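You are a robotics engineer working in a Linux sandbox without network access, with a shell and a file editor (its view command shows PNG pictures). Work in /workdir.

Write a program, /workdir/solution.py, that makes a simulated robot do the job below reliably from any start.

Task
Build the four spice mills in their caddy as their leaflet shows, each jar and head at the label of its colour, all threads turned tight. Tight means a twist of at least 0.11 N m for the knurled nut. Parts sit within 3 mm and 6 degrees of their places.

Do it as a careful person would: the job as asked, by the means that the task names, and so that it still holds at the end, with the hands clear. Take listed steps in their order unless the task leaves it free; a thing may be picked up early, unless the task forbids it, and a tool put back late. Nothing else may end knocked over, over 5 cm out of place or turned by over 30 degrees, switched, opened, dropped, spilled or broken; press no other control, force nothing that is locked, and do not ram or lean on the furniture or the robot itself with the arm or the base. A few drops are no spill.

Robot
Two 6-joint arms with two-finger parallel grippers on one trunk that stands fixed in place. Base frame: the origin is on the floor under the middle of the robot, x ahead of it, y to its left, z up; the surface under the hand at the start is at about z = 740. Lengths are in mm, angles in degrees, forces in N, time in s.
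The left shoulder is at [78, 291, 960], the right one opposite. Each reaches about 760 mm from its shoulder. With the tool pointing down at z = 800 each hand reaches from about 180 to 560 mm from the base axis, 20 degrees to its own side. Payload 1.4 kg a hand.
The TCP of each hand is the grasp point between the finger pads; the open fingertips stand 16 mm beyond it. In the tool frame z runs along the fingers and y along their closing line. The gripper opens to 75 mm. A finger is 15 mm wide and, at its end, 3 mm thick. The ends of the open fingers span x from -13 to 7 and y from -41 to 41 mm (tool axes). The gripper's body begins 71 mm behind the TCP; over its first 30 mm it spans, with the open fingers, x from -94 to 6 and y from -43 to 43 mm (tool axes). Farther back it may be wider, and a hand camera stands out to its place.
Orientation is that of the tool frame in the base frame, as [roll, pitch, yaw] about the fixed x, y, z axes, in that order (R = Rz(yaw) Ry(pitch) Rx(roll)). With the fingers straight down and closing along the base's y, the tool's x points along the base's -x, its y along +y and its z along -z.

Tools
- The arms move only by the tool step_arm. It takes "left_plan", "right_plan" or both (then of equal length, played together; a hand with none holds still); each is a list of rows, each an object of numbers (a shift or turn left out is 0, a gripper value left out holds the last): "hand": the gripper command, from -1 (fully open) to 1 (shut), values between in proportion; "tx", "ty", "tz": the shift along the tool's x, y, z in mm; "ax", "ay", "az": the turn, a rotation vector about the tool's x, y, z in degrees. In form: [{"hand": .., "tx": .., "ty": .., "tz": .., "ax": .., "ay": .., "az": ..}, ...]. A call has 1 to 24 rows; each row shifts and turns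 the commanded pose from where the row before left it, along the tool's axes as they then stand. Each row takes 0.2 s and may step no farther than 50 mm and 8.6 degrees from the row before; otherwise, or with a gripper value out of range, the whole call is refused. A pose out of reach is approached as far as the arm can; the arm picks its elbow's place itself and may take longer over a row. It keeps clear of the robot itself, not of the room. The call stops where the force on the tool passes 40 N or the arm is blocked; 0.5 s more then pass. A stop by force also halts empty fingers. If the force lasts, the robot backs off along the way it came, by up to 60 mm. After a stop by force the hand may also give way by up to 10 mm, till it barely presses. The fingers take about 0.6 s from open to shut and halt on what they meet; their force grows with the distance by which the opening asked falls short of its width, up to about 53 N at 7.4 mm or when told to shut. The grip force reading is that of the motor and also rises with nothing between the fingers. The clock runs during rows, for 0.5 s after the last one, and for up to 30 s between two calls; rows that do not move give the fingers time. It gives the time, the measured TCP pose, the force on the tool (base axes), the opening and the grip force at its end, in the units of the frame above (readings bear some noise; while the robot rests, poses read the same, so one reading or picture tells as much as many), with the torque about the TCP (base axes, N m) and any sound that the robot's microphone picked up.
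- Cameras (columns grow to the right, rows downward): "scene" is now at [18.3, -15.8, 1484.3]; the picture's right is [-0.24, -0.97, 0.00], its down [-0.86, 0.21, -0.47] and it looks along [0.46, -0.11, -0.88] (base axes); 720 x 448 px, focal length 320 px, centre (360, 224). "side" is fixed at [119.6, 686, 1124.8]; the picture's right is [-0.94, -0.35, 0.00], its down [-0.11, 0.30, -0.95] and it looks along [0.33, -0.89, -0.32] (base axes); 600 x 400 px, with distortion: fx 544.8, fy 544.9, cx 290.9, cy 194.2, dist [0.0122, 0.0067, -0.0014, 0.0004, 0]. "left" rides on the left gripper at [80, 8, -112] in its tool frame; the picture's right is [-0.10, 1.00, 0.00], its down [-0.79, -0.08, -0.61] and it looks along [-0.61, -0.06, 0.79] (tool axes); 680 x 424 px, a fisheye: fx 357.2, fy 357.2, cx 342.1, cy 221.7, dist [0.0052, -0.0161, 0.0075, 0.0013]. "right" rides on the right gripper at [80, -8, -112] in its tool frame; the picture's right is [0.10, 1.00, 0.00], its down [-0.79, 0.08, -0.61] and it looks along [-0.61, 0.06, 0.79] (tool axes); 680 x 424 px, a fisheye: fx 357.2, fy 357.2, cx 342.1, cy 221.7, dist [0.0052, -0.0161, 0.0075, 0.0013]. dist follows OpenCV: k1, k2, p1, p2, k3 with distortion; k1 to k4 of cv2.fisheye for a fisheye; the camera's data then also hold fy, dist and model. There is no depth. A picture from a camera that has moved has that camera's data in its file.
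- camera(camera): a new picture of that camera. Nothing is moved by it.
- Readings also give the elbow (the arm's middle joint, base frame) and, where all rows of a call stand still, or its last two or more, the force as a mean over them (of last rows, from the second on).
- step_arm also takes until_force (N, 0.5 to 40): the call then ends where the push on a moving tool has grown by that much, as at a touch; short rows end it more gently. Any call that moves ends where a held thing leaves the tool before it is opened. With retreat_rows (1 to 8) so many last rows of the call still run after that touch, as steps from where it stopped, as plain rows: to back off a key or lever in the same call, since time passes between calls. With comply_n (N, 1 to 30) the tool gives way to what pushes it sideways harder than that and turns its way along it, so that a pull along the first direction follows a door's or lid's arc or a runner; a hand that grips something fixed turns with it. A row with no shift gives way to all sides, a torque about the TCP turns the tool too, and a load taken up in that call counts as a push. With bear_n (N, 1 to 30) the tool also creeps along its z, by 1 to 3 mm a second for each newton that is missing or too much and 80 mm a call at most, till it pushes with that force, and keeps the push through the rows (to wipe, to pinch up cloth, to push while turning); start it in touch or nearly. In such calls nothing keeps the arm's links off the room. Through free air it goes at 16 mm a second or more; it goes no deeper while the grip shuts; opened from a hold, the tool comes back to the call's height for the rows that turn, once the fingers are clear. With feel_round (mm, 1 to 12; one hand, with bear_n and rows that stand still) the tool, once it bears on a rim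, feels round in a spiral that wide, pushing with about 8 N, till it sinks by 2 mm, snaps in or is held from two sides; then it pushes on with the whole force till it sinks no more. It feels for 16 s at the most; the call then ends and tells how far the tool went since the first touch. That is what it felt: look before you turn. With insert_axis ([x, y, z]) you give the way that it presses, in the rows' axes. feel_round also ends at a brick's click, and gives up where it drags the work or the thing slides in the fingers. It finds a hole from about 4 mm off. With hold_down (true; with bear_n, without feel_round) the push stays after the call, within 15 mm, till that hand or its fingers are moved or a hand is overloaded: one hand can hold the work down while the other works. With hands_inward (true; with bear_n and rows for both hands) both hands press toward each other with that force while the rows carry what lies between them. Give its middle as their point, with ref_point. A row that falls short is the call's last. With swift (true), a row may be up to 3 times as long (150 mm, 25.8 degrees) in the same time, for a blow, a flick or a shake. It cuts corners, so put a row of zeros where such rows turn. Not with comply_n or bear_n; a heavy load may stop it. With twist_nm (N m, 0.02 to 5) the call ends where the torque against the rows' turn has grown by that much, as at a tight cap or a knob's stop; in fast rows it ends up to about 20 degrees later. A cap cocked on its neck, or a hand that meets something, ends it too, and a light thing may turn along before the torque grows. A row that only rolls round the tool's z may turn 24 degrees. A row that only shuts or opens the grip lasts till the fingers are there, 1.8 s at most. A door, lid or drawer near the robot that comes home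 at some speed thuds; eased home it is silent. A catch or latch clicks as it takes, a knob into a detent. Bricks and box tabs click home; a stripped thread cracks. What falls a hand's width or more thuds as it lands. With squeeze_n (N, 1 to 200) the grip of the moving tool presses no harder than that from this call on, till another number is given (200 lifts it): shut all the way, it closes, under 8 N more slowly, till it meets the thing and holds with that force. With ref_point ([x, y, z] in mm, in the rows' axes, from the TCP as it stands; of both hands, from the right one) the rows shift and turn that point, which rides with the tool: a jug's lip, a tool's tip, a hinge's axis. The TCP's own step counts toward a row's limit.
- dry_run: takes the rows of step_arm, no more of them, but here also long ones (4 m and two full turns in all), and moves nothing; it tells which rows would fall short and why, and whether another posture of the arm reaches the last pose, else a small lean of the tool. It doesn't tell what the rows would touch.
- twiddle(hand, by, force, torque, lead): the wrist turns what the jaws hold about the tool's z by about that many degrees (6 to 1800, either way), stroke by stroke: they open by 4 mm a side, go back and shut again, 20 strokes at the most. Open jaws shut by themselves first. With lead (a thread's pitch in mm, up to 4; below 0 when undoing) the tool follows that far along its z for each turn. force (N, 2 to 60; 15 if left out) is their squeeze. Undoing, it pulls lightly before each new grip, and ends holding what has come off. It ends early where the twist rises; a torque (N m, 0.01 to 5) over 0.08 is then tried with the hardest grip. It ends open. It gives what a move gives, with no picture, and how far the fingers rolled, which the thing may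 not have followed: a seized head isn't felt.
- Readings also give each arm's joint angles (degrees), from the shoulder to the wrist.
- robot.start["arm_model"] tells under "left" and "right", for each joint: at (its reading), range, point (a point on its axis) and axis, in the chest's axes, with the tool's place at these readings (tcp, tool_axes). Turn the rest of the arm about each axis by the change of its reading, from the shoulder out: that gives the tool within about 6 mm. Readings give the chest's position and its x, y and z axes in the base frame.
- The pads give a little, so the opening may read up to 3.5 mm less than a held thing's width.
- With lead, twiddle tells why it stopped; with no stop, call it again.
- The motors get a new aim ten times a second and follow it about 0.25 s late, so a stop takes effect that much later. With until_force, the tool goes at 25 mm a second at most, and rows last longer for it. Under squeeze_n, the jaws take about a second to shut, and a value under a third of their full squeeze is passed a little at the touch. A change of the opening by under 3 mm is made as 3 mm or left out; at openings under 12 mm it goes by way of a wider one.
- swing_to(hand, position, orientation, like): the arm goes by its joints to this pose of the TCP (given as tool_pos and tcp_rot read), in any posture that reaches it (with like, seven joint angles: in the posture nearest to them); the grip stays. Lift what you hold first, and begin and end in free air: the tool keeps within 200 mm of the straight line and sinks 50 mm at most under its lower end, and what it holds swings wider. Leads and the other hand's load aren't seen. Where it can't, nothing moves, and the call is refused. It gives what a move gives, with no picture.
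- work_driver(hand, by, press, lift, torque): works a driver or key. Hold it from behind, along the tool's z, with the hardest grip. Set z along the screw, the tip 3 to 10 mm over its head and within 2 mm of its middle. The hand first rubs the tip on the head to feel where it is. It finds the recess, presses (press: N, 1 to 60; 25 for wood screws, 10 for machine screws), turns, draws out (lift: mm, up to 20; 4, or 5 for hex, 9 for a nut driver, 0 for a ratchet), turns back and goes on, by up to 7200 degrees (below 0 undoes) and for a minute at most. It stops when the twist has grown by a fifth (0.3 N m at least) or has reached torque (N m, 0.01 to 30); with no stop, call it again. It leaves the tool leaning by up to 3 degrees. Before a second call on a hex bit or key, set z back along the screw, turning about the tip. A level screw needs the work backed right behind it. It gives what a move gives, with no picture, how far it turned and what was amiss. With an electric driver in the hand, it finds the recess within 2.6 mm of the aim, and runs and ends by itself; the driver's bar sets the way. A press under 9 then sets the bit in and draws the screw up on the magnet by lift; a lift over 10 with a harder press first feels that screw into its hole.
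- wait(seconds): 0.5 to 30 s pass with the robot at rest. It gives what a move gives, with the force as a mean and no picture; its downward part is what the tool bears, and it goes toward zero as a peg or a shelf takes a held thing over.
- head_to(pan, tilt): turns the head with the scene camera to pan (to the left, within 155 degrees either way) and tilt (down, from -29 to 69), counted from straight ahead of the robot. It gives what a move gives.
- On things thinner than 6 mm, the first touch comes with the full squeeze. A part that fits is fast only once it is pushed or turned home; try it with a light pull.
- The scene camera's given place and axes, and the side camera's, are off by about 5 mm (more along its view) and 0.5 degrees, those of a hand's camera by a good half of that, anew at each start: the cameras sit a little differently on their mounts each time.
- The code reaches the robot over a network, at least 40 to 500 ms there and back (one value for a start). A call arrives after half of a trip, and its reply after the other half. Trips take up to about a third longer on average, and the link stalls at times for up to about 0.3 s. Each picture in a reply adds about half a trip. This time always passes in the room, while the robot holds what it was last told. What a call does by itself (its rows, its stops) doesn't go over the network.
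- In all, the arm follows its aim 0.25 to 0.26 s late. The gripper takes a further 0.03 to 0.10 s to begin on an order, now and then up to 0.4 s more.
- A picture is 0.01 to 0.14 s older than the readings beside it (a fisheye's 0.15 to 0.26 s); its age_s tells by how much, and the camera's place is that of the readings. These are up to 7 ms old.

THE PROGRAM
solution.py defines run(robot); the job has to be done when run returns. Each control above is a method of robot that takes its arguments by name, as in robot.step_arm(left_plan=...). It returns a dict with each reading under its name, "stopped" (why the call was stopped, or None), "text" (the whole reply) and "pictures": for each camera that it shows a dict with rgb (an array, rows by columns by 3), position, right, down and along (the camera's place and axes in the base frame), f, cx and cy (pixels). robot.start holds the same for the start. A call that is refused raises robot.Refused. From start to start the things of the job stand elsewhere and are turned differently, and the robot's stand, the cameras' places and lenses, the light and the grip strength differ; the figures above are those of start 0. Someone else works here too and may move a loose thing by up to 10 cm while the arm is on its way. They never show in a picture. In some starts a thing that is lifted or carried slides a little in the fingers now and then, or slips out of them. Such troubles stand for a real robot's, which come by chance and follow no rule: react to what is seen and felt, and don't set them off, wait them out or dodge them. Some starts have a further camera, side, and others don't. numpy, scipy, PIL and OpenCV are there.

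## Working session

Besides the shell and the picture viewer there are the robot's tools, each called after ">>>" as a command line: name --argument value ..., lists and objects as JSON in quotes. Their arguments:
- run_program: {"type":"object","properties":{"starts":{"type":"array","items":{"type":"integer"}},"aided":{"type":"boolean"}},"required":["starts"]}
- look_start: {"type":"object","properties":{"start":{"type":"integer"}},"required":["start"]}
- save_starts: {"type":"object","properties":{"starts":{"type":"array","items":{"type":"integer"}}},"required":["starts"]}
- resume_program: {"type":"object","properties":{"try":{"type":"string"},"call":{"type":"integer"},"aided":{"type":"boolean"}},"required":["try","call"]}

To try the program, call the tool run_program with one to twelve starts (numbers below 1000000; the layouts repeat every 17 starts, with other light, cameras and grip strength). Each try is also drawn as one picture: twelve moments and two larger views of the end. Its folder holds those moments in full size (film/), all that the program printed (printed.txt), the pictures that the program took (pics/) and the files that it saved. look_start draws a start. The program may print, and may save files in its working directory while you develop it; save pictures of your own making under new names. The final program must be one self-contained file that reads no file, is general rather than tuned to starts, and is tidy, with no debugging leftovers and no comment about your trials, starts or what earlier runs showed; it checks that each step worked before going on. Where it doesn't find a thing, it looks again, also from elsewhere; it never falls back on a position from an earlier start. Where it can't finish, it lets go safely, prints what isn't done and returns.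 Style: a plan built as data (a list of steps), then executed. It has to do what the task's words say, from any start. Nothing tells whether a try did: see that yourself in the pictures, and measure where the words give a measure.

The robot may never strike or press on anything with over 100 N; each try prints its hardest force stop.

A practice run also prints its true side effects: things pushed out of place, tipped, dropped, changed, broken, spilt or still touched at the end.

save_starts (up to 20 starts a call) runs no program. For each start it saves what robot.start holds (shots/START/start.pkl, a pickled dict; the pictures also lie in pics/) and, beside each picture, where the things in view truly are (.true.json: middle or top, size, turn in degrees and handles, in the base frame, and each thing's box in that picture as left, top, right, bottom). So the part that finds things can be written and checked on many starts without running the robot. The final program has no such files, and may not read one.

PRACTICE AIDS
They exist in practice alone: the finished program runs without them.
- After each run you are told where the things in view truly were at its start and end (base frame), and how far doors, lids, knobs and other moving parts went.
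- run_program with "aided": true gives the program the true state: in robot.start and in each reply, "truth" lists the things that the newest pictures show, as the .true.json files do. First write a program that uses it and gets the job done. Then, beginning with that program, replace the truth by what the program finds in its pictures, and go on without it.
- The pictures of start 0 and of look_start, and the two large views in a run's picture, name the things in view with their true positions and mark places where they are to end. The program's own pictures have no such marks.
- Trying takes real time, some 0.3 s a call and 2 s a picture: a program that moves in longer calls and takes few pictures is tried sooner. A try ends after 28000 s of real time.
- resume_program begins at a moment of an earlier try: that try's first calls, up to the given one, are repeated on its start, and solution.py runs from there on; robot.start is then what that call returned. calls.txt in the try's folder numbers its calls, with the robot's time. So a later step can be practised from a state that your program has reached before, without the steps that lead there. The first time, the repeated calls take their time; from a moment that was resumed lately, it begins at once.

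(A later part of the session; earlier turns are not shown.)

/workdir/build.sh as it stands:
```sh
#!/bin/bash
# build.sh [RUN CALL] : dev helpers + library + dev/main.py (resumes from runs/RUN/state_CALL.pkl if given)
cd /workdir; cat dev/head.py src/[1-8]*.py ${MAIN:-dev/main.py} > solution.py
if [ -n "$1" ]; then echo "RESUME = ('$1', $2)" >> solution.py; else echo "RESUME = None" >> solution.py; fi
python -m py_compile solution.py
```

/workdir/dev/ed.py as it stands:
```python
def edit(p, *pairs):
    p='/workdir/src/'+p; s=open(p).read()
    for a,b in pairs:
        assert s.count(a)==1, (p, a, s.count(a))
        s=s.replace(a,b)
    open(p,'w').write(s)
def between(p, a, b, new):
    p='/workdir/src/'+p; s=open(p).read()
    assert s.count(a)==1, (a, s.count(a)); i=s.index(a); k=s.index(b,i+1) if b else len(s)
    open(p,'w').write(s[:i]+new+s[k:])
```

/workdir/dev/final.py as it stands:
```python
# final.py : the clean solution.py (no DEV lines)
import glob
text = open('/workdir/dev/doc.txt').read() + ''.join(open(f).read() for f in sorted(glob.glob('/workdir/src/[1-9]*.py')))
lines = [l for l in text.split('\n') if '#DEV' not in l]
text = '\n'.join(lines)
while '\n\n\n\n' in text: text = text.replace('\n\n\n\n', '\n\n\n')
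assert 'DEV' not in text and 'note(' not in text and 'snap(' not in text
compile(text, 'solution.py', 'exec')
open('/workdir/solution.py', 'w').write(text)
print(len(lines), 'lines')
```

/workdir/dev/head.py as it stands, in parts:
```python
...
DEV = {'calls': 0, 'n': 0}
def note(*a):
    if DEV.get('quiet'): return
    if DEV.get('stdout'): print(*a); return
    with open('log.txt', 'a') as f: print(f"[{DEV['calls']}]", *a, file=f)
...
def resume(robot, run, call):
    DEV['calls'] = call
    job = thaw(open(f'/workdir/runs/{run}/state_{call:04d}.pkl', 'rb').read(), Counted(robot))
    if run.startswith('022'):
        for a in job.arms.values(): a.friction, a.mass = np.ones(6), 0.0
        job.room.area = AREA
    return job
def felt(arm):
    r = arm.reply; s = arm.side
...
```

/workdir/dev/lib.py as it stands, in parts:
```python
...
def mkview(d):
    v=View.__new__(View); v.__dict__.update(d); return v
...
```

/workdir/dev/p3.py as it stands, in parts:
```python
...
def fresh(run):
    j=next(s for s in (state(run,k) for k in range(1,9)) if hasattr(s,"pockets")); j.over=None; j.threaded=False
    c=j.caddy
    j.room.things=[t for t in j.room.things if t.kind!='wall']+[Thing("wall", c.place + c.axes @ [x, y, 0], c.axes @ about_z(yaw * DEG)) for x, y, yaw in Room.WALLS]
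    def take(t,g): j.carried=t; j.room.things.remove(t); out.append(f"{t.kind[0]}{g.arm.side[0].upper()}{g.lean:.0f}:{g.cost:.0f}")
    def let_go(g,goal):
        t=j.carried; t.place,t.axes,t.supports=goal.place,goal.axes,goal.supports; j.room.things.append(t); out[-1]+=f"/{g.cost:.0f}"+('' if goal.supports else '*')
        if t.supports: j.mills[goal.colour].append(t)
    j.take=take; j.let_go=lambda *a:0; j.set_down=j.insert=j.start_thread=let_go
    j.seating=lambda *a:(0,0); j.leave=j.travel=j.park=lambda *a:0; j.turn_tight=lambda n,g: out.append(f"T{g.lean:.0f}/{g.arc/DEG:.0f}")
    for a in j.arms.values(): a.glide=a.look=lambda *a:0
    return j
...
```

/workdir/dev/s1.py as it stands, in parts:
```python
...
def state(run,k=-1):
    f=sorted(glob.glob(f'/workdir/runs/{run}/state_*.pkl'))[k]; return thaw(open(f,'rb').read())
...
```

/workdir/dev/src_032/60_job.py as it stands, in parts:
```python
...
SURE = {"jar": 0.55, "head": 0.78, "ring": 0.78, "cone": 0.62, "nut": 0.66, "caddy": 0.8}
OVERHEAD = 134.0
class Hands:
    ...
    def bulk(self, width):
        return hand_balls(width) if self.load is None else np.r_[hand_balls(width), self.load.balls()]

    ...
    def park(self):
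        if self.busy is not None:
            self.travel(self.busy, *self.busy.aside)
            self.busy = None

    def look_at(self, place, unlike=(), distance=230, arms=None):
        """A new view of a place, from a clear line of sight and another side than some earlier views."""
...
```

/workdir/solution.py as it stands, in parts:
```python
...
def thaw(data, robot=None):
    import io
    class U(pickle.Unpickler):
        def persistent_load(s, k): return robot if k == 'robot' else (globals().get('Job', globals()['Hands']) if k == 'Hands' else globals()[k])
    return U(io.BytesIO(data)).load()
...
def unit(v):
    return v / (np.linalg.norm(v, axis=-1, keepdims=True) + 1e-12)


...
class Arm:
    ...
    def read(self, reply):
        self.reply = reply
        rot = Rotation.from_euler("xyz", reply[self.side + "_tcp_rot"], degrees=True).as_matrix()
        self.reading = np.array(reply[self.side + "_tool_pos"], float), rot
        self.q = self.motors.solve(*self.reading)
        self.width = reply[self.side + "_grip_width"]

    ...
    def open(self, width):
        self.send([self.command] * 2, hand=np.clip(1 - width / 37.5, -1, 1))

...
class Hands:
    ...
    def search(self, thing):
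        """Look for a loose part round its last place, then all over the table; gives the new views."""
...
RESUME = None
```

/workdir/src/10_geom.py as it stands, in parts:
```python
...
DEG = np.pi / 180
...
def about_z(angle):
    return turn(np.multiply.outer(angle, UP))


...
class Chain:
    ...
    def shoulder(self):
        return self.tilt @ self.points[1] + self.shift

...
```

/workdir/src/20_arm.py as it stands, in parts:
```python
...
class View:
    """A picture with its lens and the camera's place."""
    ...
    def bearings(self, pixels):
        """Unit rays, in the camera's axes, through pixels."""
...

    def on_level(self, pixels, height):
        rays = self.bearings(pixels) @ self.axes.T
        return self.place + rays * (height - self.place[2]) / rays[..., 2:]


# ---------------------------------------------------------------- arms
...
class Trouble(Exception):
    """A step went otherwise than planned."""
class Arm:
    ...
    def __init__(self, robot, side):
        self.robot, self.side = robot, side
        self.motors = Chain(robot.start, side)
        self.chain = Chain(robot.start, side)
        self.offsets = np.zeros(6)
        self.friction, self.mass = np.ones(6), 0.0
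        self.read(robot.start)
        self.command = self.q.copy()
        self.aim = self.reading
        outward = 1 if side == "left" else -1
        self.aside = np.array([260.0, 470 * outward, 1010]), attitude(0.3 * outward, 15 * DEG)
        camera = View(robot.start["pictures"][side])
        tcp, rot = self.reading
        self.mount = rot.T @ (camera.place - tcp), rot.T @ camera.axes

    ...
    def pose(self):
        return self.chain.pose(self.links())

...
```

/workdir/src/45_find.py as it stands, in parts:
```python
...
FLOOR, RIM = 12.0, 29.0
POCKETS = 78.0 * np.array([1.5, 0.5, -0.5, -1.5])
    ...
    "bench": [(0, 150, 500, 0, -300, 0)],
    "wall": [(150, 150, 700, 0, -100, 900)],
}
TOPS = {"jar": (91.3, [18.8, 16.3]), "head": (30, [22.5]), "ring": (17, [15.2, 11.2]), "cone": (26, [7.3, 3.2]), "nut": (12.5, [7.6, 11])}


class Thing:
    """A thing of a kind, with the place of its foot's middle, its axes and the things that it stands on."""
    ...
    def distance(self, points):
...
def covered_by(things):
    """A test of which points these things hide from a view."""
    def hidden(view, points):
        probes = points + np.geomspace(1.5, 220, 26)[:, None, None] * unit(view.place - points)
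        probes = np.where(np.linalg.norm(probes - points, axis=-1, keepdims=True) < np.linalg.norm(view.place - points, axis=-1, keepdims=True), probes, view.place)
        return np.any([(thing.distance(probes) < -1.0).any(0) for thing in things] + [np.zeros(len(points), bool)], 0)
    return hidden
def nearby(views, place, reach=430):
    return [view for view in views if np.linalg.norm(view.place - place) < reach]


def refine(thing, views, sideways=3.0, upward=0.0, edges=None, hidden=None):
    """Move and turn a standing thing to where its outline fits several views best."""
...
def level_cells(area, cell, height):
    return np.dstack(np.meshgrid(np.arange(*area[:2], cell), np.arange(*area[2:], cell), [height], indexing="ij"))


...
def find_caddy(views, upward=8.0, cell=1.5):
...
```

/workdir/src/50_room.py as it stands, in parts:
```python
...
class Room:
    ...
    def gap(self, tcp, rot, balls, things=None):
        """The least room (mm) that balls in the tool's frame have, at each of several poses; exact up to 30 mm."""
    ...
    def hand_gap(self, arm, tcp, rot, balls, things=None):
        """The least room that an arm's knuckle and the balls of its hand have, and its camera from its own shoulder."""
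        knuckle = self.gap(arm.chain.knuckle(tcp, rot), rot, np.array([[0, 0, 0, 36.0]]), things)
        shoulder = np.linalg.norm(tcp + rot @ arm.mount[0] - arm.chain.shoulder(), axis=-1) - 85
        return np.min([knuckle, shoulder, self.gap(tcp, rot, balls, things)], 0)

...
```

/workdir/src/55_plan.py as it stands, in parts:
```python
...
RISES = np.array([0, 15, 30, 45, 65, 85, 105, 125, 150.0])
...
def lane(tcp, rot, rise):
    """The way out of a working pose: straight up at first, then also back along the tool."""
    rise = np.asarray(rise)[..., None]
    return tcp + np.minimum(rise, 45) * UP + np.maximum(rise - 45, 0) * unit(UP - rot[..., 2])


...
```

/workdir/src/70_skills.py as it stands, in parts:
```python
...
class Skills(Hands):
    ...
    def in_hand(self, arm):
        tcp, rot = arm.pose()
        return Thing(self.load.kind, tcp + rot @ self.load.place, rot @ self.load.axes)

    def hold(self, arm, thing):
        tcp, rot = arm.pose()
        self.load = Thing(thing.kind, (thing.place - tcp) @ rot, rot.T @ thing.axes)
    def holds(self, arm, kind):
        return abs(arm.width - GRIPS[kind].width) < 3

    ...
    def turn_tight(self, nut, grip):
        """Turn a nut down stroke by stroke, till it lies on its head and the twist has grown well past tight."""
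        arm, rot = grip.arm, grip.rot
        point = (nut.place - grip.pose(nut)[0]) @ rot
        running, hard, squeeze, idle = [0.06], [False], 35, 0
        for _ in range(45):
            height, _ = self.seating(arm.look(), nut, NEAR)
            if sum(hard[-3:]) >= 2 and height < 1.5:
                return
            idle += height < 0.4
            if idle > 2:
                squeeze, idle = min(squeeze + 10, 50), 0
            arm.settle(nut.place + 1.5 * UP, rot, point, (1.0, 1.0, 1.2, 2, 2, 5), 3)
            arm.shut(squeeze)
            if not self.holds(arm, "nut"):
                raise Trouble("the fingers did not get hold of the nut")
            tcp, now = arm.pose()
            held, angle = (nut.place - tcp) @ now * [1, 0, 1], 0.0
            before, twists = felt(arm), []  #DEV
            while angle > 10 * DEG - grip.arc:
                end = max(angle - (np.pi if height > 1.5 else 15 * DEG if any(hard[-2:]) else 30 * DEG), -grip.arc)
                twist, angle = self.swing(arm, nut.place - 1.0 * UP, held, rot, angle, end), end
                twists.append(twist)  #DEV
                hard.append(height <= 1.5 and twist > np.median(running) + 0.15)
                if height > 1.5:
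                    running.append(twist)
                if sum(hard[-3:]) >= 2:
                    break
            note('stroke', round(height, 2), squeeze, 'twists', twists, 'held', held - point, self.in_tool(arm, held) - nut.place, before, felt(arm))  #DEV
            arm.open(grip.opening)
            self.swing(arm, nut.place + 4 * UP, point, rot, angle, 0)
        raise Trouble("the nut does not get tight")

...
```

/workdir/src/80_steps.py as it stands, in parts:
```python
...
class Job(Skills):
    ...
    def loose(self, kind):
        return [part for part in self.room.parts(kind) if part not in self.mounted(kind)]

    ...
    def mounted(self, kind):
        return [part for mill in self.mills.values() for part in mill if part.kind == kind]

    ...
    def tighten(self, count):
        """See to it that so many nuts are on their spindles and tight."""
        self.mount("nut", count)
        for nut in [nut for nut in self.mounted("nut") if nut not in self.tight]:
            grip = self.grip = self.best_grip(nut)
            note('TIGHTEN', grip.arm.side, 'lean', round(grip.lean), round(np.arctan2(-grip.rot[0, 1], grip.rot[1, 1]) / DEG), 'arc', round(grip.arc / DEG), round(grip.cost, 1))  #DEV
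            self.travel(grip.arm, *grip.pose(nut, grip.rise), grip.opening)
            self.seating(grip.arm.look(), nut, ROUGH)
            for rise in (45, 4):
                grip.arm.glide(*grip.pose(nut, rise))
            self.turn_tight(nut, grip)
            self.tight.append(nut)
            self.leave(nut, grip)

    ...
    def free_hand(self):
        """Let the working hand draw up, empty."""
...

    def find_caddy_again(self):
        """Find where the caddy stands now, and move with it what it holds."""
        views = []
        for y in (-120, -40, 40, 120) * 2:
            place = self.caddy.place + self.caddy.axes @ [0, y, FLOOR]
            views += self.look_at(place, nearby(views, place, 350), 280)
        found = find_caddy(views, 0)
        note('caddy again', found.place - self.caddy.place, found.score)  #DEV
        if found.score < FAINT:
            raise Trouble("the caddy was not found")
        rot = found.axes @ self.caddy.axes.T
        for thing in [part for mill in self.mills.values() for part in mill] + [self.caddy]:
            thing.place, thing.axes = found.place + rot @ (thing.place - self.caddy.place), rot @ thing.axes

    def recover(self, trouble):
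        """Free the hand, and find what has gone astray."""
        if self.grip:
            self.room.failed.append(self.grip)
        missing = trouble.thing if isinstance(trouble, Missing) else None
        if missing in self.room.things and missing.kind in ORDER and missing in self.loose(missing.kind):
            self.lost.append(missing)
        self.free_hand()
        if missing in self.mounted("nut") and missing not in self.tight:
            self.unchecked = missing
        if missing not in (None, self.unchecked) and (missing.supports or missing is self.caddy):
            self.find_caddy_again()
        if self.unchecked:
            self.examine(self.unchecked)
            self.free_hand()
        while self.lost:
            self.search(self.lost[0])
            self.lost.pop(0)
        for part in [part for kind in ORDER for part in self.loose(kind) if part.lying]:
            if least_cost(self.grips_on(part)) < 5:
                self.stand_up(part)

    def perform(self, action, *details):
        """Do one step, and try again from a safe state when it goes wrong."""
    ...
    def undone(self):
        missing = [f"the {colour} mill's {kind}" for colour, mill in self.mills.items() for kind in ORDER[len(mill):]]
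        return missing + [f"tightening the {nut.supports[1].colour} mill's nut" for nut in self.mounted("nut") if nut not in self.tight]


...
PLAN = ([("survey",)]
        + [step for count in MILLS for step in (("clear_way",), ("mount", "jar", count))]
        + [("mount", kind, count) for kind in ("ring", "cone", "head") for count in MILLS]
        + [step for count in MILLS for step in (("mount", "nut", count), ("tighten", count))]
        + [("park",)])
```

```bash
cd /workdir/dev && cat > /tmp/e.py <<'EOF'
from ed import *
edit('45_find.py',
('''    "wall": [(150, 150, 700, 0, -100, 900)],
''','''    "wall": [(150, 150, 700, 0, -100, 900)],
    "arm": [(130, 130, 0, 70, 0, 450)],
'''))
edit('20_arm.py',
('''        camera = View(robot.start["pictures"][side])
''','''        self.mate = Thing("arm", (60, -300 * outward, 860), about_z(-40 * DEG * outward))
        camera = View(robot.start["pictures"][side])
'''))
edit('50_room.py',
('''        """The least room that an arm's knuckle and the balls of its hand have, and its camera from its own shoulder."""
''','''        """The least room that an arm's knuckle and the balls of its hand have, also from its shoulder and the other arm."""
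        things = [*(self.things if things is None else things), arm.mate]
'''))
edit('70_skills.py',
('''        tcp, rot = arm.pose()
        way = lane(tcp, rot, RISES)
''','''        tcp, rot = arm.pose()
        if self.room.gap(tcp, rot, self.bulk(arm.width), []) > OVERHEAD:
            return
        way = lane(tcp, rot, RISES)
'''))
between('80_steps.py','    def find_caddy_again','    def recover','''    def find_caddy_again(self):
        """Find where the caddy stands now, and move with it what it holds."""
        def moved(thing, caddy):
            rot = caddy.axes @ self.caddy.axes.T
            return Thing(thing.kind, caddy.place + rot @ (thing.place - self.caddy.place), rot @ thing.axes)

        views, held = [], [part for mill in self.mills.values() for part in mill]
        for y in (-180, -60, 60, 180) * 2:
            place = self.caddy.place + self.caddy.axes @ [0, y, FLOOR]
            views += self.look_at(place, nearby(views, place, 350), 280)
        found = find_caddy(views, 0)
        trials = [Thing("caddy", found.place + found.axes[:, 1] * y, found.axes) for y in POCKETS[:3] - POCKETS[1]]
        trials = [refine(trial, views, 4, hidden=covered_by([moved(part, trial) for part in held])) for trial in trials]
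        found = max(trials, key=lambda trial: trial.score)
        note('caddy again', found.place - self.caddy.place, [t.score for t in trials])  #DEV
        if found.score < SURE["caddy"]:
            raise Trouble("the caddy was not found")
        for thing in [*held, self.caddy]:
            now = moved(thing, found)
            thing.place, thing.axes = now.place, now.axes

''')
edit('head.py'.replace('head.py','../dev/head.py'),
("""    return job
def felt""","""    for a in job.arms.values():
        o = 1 if a.side == 'left' else -1; a.mate = Thing("arm", (60, -300 * o, 860), about_z(-40 * DEG * o))
    return job
def felt"""))
edit('../dev/p3.py',("    c=j.caddy\n","    c=j.caddy\n    for a in j.arms.values(): o = 1 if a.side == 'left' else -1; a.mate = Thing('arm', (60, -300 * o, 860), about_z(-40 * DEG * o))\n"))
EOF
PYTHONPATH=. python /tmp/e.py; ls ../runs/035_start0/state* | tail -3; ls ../runs/035_start8/state* | tail -3; grep -n "def gap" -A16 ../src/50_room.py | head -3
cat > m_cad.py <<'EOF'


def run(robot):
    job = resume(robot, *RESUME)
    job.free_hand()
    for step in PLAN[1:9]: job.perform(*step)
    job.find_caddy_again()
    job.park()
EOF
(python p3.py 032_start42 032_start53 > /tmp/a.txt &  python p3.py 032_start55 032_start58 > /tmp/b.txt; wait); cat /tmp/a.txt /tmp/b.txt
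```

```text
../runs/035_start0/state_0287.pkl
../runs/035_start0/state_0308.pkl
../runs/035_start0/state_0434.pkl
../runs/035_start8/state_0159.pkl
../runs/035_start8/state_0183.pkl
../runs/035_start8/state_0208.pkl
76:    def gap(self, tcp, rot, balls, things=None):
77-        """The least room (mm) that balls in the tool's frame have, at each of several poses; exact up to 30 mm."""
78-        points = tcp[..., None, :] + balls[:, :3] @ np.swapaxes(rot, -1, -2)
032_start42 42s cL25:1/0* jR10:0/0 jL10:0/0 jL5:0/0 jL30:1/2 rL10:0/0 rR10:0/0 rL15:0/0 rR20:0/0 cR10:0/0 cL10:0/0 cR10:0/0 cR10:0/0 hR10:0/0 hR15:0/0 hR10:0/0 hR10:0/0 nR10:1/1 T10/180 nR5:2/1 T5/180 nL10:1/1 T10/180 nR10:2/1 T10/180
032_start53 38s cL30:1/1* jR10:0/0 jL10:0/0 jR25:0/1 jL10:0/0* jR5:0/0 rR10:0/0 rL15:0/0 rR15:0/0 rR20:2/0 cR10:0/0 cR10:0/0 cR15:0/0 cL15:0/0 hR10:0/0 hR10:0/0 hR10:0/0 hR20:0/0 nR5:1/1 T5/180 nR10:1/1 T10/180 nL15:1/2 T15/120 nR35:4/4 T15/150
032_start55 48s jL10:0/0 jL15:0/1 jR25:1/0 jL30:1/2 rR10:0/0 rL10:0/0 rL10:0/0 rL20:0/0 cR10:0/0 cR10:0/0 cL10:0/0 cL5:0/0 hR10:0/0 hR10:0/0 hR5:0/0 hR20:0/0 nL10:1/1 T10/180 nR20:2/2 T10/157 nR5:11/1 T10/180 nR-15:7/2* nR5:1/1 T5/180
032_start58 36s nR25:2/2* jR10:0/0 jL20:0/0 jL35:1/2 jL55:13/3* jR5:0/0 rR10:0/0 rR15:0/0 rR20:0/0 rL20:0/0 cR10:0/0 cR10:0/0 cL20:0/0 cR25:4/0 hR10:0/0 hR10:0/0 hR20:1/0 hR-10:1/2 nR10:1/1 T10/180 nR10:1/1 T10/180 nR10:1/1 T10/180 nR20:2/2 T20/127
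```

```bash
cd /workdir && grep -n "mate" src/*.py | cut -c1-160 && sed -n '/def find_caddy_again/,/def recover/p' src/80_steps.py && cat dev/m_cad.py && cat > dev/m_cad.py <<'EOF'


def run(robot):
    job = resume(robot, *RESUME)
    job.free_hand()
    job.search(min(job.loose('cone'), key=lambda t: np.hypot(t.place[0] - 533, t.place[1] - 82)))
    for step in PLAN[1:9]: job.perform(*step)
    job.find_caddy_again()
    for step in PLAN[9:11]: job.perform(*step)
    job.find_caddy_again()
    job.perform(*PLAN[11])
    job.park()
EOF
MAIN=dev/m_cad.py ./build.sh 035_start0 434 && tail -3 solution.py
```

```text
src/20_arm.py:114:        self.mate = Thing("arm", (60, -300 * outward, 860), about_z(-40 * DEG * outward))
src/50_room.py:94:        things = [*(self.things if things is None else things), arm.mate]
    def find_caddy_again(self):
        """Find where the caddy stands now, and move with it what it holds."""
        def moved(thing, caddy):
            rot = caddy.axes @ self.caddy.axes.T
            return Thing(thing.kind, caddy.place + rot @ (thing.place - self.caddy.place), rot @ thing.axes)

        views, held = [], [part for mill in self.mills.values() for part in mill]
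        for y in (-180, -60, 60, 180) * 2:
            place = self.caddy.place + self.caddy.axes @ [0, y, FLOOR]
            views += self.look_at(place, nearby(views, place, 350), 280)
        found = find_caddy(views, 0)
        trials = [Thing("caddy", found.place + found.axes[:, 1] * y, found.axes) for y in POCKETS[:3] - POCKETS[1]]
        trials = [refine(trial, views, 4, hidden=covered_by([moved(part, trial) for part in held])) for trial in trials]
        found = max(trials, key=lambda trial: trial.score)
        note('caddy again', found.place - self.caddy.place, [t.score for t in trials])  #DEV
        if found.score < SURE["caddy"]:
            raise Trouble("the caddy was not found")
        for thing in [*held, self.caddy]:
            now = moved(thing, found)
            thing.place, thing.axes = now.place, now.axes

    def recover(self, trouble):


def run(robot):
    job = resume(robot, *RESUME)
    job.free_hand()
    for step in PLAN[1:9]: job.perform(*step)
    job.find_caddy_again()
    job.park()
    job.perform(*PLAN[11])
    job.park()
RESUME = ('035_start0', 434)
```

>>> resume_program --try "035_start0" --call 434

```text
start 0: the program ran to its end; ended at 1514 s after 259 calls; force stops 0; side effects: none; picture: runs/036_start0/film.png
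truly, at the start (base frame, mm): sea salt mill jar middle [302.0, 121.0, 800.0], turned 19.0 degrees; grinding ring middle [317.0, -74.0, 748.0], turned 53.0 degrees; grinding cone middle [381.0, 158.0, 753.0], turned 89.0 degrees; blue mill head middle [507.0, -449.0, 755.0], turned 173.0 degrees; pink salt mill jar middle [440.0, 61.0, 800.0], turned 29.0 degrees; grinding ring middle [293.0, -205.0, 748.0], turned 17.0 degrees; grinding cone middle [387.0, -94.0, 753.0], turned -2.0 degrees; red mill head middle [327.0, -434.0, 755.0], turned -162.0 degrees; pepper mill jar middle [486.0, 155.0, 800.0], turned 94.0 degrees; grinding ring middle [366.0, -200.0, 748.0], turned -107.0 degrees; grinding cone middle [383.0, -154.0, 753.0], turned -85.0 degrees; black mill head middle [300.0, -509.0, 755.0], turned -161.0 degrees; dill seed mill jar middle [315.0, 30.0, 800.0], turned -5.0 degrees; grinding ring middle [351.0, -328.0, 748.0], turned 72.0 degrees; grinding cone middle [345.0, -263.0, 753.0], turned -92.0 degrees; green mill head middle [433.0, -404.0, 755.0], turned -177.0 degrees
truly, at the end (base frame, mm): sea salt mill jar middle [475.0, -60.0, 812.0], turned 0.0 degrees; grinding ring middle [475.0, -295.0, 845.0], turned 8.0 degrees; grinding cone middle [286.0, -32.0, 753.0], turned -41.0 degrees; blue mill head middle [507.0, -449.0, 755.0], turned 173.0 degrees; pink salt mill jar middle [476.0, -137.0, 812.0], turned 0.0 degrees; grinding ring middle [293.0, -205.0, 748.0], turned 17.0 degrees; grinding cone middle [538.0, 72.0, 753.0], turned 68.0 degrees; red mill head middle [327.0, -434.0, 755.0], turned -162.0 degrees; pepper mill jar middle [475.0, -216.0, 812.0], turned 1.0 degrees; grinding ring middle [475.0, -216.0, 845.0], turned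 -129.0 degrees; grinding cone middle [383.0, -154.0, 753.0], turned -85.0 degrees; black mill head middle [300.0, -509.0, 755.0], turned -161.0 degrees; dill seed mill jar middle [475.0, -294.0, 812.0], turned 1.0 degrees; grinding ring middle [475.0, -137.0, 845.0], turned 100.0 degrees; grinding cone middle [345.0, -263.0, 753.0], turned -92.0 degrees; green mill head middle [434.0, -399.0, 755.0], turned -177.0 degrees
```

```bash
cd /workdir && grep -E "caddy again|TROUBLE|CARRY" runs/036_start0/log.txt | cut -c1-170
```

```text
[447] CARRY black jar [474.06 154.4  739.27] to black left lean 10 [(3, 65.0, 0.1), (-30, 65.0, 0.0)] 180 [343.  22. 740.]
[469] CARRY black jar [343.  22. 740.] to black right lean 5 [(60, 65.0, 0.1), (0, 65.0, 0.3)] 180 
[506] CARRY green jar [623. 252. 740.] to green left lean 55 [(60, 85.0, 7.3), (-60, 85.0, 3.2)] 180 [ 313. -138.  740.]
[534] CARRY green jar [ 313. -138.  740.] to green right lean 5 [(30, 65.0, 0.0), (0, 65.0, 0.1)] 180 
[592] caddy again [-0.4   0.52 -0.89] [0.9566563089979776, 1.1012395524063894, 0.9507320066554202]
[592] CARRY ring [ 338.5  -329.25  740.  ] to red right lean 10 [(-7, 45.0, 0.0), (22, 65.0, 0.0)] 180 
[618] CARRY ring [304.5 -75.  740. ] to green right lean 10 [(45, 45.0, 0.0), (0, 65.0, 0.0)] 180 
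[667] caddy again [ 0.75 -0.25  0.  ] [1.0625030724987459, 1.320115740367604, 1.0558723232224645]
[667] CARRY ring [ 353.75 -201.    740.  ] to black right lean 10 [(38, 45.0, 0.0), (15, 65.0, 0.0)] 180 
```

```bash
cd /workdir/dev && cat > /tmp/e.py <<'EOF'
from ed import *
edit('70_skills.py',
('''        """Turn a nut down stroke by stroke, till it lies on its head and the twist has grown well past tight."""
''','''        """Turn a nut down by strokes, till it lies on its head and the twist has grown well past tight; gives that growth."""
'''),
('''        running, hard, squeeze, idle = [0.06], [False], 35, 0
''','''        running, hard, squeeze, idle, peak = [0.06], [False], 35, 0, 0.0
'''),
('''            if sum(hard[-3:]) >= 2 and height < 1.5:
                return
''','''            if sum(hard[-3:]) >= 2 and height < 1.5:
                return peak - np.median(running)
'''),
('''                if height > 1.5:
                    running.append(twist)
''','''                if height > 1.5:
                    running.append(twist)
                else:
                    peak = max(peak, twist)
'''))
edit('80_steps.py',
('''            self.turn_tight(nut, grip)
''','''            print(f"The {nut.supports[1].colour} mill's nut is tight at {self.turn_tight(nut, grip):.2f} N m.")
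'''))
EOF
PYTHONPATH=. python /tmp/e.py && python final.py && cd .. && (python -m pyflakes solution.py 2>&1 || true) | head; awk '{ if (length($0) > 135) print FILENAME": "FNR": "length($0) }' solution.py; grep -n "#" solution.py | cut -c1-150; grep -nE "open\(|pickle|truth|import " solution.py | cut -c1-120
```

```text
2030 lines
python3.13: No module named pyflakes
solution.py: 665: 138
solution.py: 727: 164
solution.py: 2007: 136
22:# ---------------------------------------------------------------- geometry
146:# ---------------------------------------------------------------- cameras
223:# ---------------------------------------------------------------- arms
235:    # A moving joint trails its command by STICK; for each N m of weight it trails by RUB more and sinks by DROOP,
236:    # and for each N m of load it sinks by GIVE.
241:    # A link bends away from its motor by SAG (for each N m) and has PLAY.
421:# ---------------------------------------------------------------- calibration
506:# ---------------------------------------------------------------- outlines
608:# ---------------------------------------------------------------- the things of the job
652:# Solids: middle and half of the length, half width, rounding, bottom, top.
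924:# ---------------------------------------------------------------- keeping clear
940:    # Seen from the caddy: the work area, and the place and heading of what bounds it behind, left and right.
1045:# ---------------------------------------------------------------- choosing grips
1048:# The height of the fingertips over a thing's foot, its width there, the opening, the squeeze and its mass (kg).
1053:# Leans (degrees) of the tool from the axis of a standing thing, and of a lying one.
1233:# ---------------------------------------------------------------- moving about and looking
1235:# Poses for the first look round: TCP, heading, lean and sway.
1440:# ---------------------------------------------------------------- taking and giving
1442:# What a part is aimed by, and its seat over that thing's foot; over the seat, the heights of its mouth, aim and release.
1448:# How far off (mm) a thing may be at the first view of it, at the second and at the last.
1778:# ---------------------------------------------------------------- the steps of the job
7:import contextlib
8:import copy
9:import itertools
10:from collections import namedtuple
12:import cv2
13:import numpy as np
14:from scipy import ndimage, sparse
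15:from scipy.optimize import linear_sum_assignment
16:from scipy.spatial.transform import Rotation
414:    def open(self, width):
1666:        arm.open(min(GRIPS[goal.kind].width + 15, self.grip.opening))
1773:            arm.open(grip.opening)
1907:            arm.open(arm.width + 14)
```

```bash
cd /workdir/dev && cat > /tmp/e.py <<'EOF'
from ed import *
edit('80_steps.py',
('''            print(f"The {nut.supports[1].colour} mill's nut is tight at {self.turn_tight(nut, grip):.2f} N m.")
''','''            twist = self.turn_tight(nut, grip)
            print(f"The {nut.supports[1].colour} mill's nut is tight at {twist:.2f} N m.")
'''),
('''        return missing + [f"tightening the {nut.supports[1].colour} mill's nut" for nut in self.mounted("nut") if nut not in self.tight]
''','''        slack = [nut for nut in self.mounted("nut") if nut not in self.tight]
        return missing + [f"tightening the {nut.supports[1].colour} mill's nut" for nut in slack]
'''))
edit('45_find.py',
('''        probes = points + np.geomspace(1.5, 220, 26)[:, None, None] * unit(view.place - points)
        probes = np.where(np.linalg.norm(probes - points, axis=-1, keepdims=True) < np.linalg.norm(view.place - points, axis=-1, keepdims=True), probes, view.place)
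''','''        sight = view.place - points
        steps = np.minimum(np.geomspace(1.5, 220, 26)[:, None], np.linalg.norm(sight, axis=-1))
        probes = points + steps[..., None] * unit(sight)
'''),
('''TOPS = {"jar": (91.3, [18.8, 16.3]), "head": (30, [22.5]), "ring": (17, [15.2, 11.2]), "cone": (26, [7.3, 3.2]), "nut": (12.5, [7.6, 11])}
''','''# The height and the radii of the circles on a standing part's top.
TOPS = {"jar": (91.3, [18.8, 16.3]), "head": (30, [22.5]), "ring": (17, [15.2, 11.2]), "cone": (26, [7.3, 3.2]),
        "nut": (12.5, [7.6, 11])}
'''))
EOF
PYTHONPATH=. python /tmp/e.py && python final.py && cat > lint.py <<'EOF'
import ast, builtins, symtable, re
src=open('/workdir/solution.py').read(); tree=ast.parse(src)
top=symtable.symtable(src,'s','exec'); G={s.get_name() for s in top.get_symbols() if s.is_assigned() or s.is_imported() or s.is_namespace()}
def walk(t):
    for s in t.get_symbols():
        n=s.get_name()
        if s.is_global() and s.is_referenced() and n not in G and not hasattr(builtins,n): print('undefined',t.get_name(),n)
    for c in t.get_children(): walk(c)
walk(top)
for f in ast.walk(tree):
    if isinstance(f,ast.FunctionDef):
        st={n.id for n in ast.walk(f) if isinstance(n,ast.Name) and isinstance(n.ctx,ast.Store)}|{a.arg for a in f.args.args}
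        ld={n.id for n in ast.walk(f) if isinstance(n,ast.Name) and isinstance(n.ctx,ast.Load)}
        if st-ld-{'_','self'}: print('unused in',f.name,st-ld-{'_','self'})
        if len(re.findall(r'\b'+f.name+r'\b',src))<2: print('uncalled',f.name)
for g in G:
    if len(re.findall(r'\b'+g+r'\b',src))<2: print('unused global',g)
EOF
python lint.py; grep -n "hidden(view" ../solution.py | cut -c1-140; python - <<'EOF'
import sys; sys.argv=['x']
from s1 import *
j=state('035_start0',1); f=sorted(glob.glob('/workdir/runs/035_start0/snaps/*spot*.pkl'))[0]
d,th=thaw(open(f,'rb').read()); v=mkview(d); pts=level_cells(j.room.area,10.,745.).reshape(-1,3)
new=covered_by(j.room.things)(v,pts)
probes = pts + np.geomspace(1.5, 220, 26)[:, None, None] * unit(v.place - pts)
probes = np.where(np.linalg.norm(probes - pts, axis=-1, keepdims=True) < np.linalg.norm(v.place - pts, axis=-1, keepdims=True), probes, v.place)
old=np.any([(t.distance(probes) < -1.0).any(0) for t in j.room.things],0); print(old.sum(),new.sum(),(old!=new).sum(), covered_by(j.room.things)(v,pts[:0]).shape)
EOF
```

```text
2035 lines
uncalled run
uncalled on_level
uncalled __call__
uncalled __str__
unused global run
592:                seen &= ~hidden(view, world)
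727:    def hidden(view, points):
914:        colours.append(sample(view.rgb, pixels[None])[0][view.shows(pixels) & ~hidden(view, points)])
972:            seen[seen] = ~hidden(view, cells[seen])
1810 1810 0 (0,)
```

```bash
cd /workdir/dev && cat > /tmp/e.py <<'EOF'
from ed import *
edit('10_geom.py' if 'def on_level' in open('/workdir/src/10_geom.py').read() else '20_arm.py',
('''
    def on_level(self, pixels, height):
        rays = self.bearings(pixels) @ self.axes.T
        return self.place + rays * (height - self.place[2]) / rays[..., 2:]
''',''))
EOF
PYTHONPATH=. python /tmp/e.py && python final.py && python lint.py && cp -r ../src src_037 && cp ../solution.py final_037.py && sed -n '205,226p' ../solution.py && tail -24 ../solution.py
```

```text
2031 lines
uncalled run
uncalled __call__
uncalled __str__
unused global run
        if not hasattr(self, "mask"):
            self.mask = np.zeros(self.rgb.shape[:2], np.uint8)
            self.mask[3:-3, 3:-3] = 255
            for piece in hand_pieces(self.width):
                corners = piece[:, None] + np.linspace(0, 1, 6)[:, None, None, None] * (piece - piece[:, None])
                pixels = self.project(self.tcp + corners.reshape(-1, 3) @ self.tool.T)
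                cv2.fillPoly(self.mask, [cv2.convexHull(pixels.round().astype(np.int32))], 0)
            self.mask = cv2.erode(self.mask, np.ones((7, 7), np.uint8))
        return self.mask

    def shows(self, pixels):
        return sample(self.clear(), pixels.reshape(-1, 1, 2) if pixels.ndim < 3 else pixels).reshape(pixels.shape[:-1]) > 127


# ---------------------------------------------------------------- arms

STRAIGHT = 13.8 * DEG


class Trouble(Exception):
    """A step went otherwise than planned."""

        missing = [f"the {colour} mill's {kind}" for colour, mill in self.mills.items() for kind in ORDER[len(mill):]]
        slack = [nut for nut in self.mounted("nut") if nut not in self.tight]
        return missing + [f"tightening the {nut.supports[1].colour} mill's nut" for nut in slack]


MILLS = (1, 2, 3, 4)
PLAN = ([("survey",)]
        + [step for count in MILLS for step in (("clear_way",), ("mount", "jar", count))]
        + [("mount", kind, count) for kind in ("ring", "cone", "head") for count in MILLS]
        + [step for count in MILLS for step in (("mount", "nut", count), ("tighten", count))]
        + [("park",)])


def run(robot):
    job = Job(robot)
    try:
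        for step in PLAN:
            job.perform(*step)
    except Exception as trouble:
        print(f"Giving up: {trouble}")
        job.give_up()
        print("Not done:", ", ".join(job.undone()) or "drawing the hands back")
    else:
        print("All four mills are built and their nuts are tight.")
```

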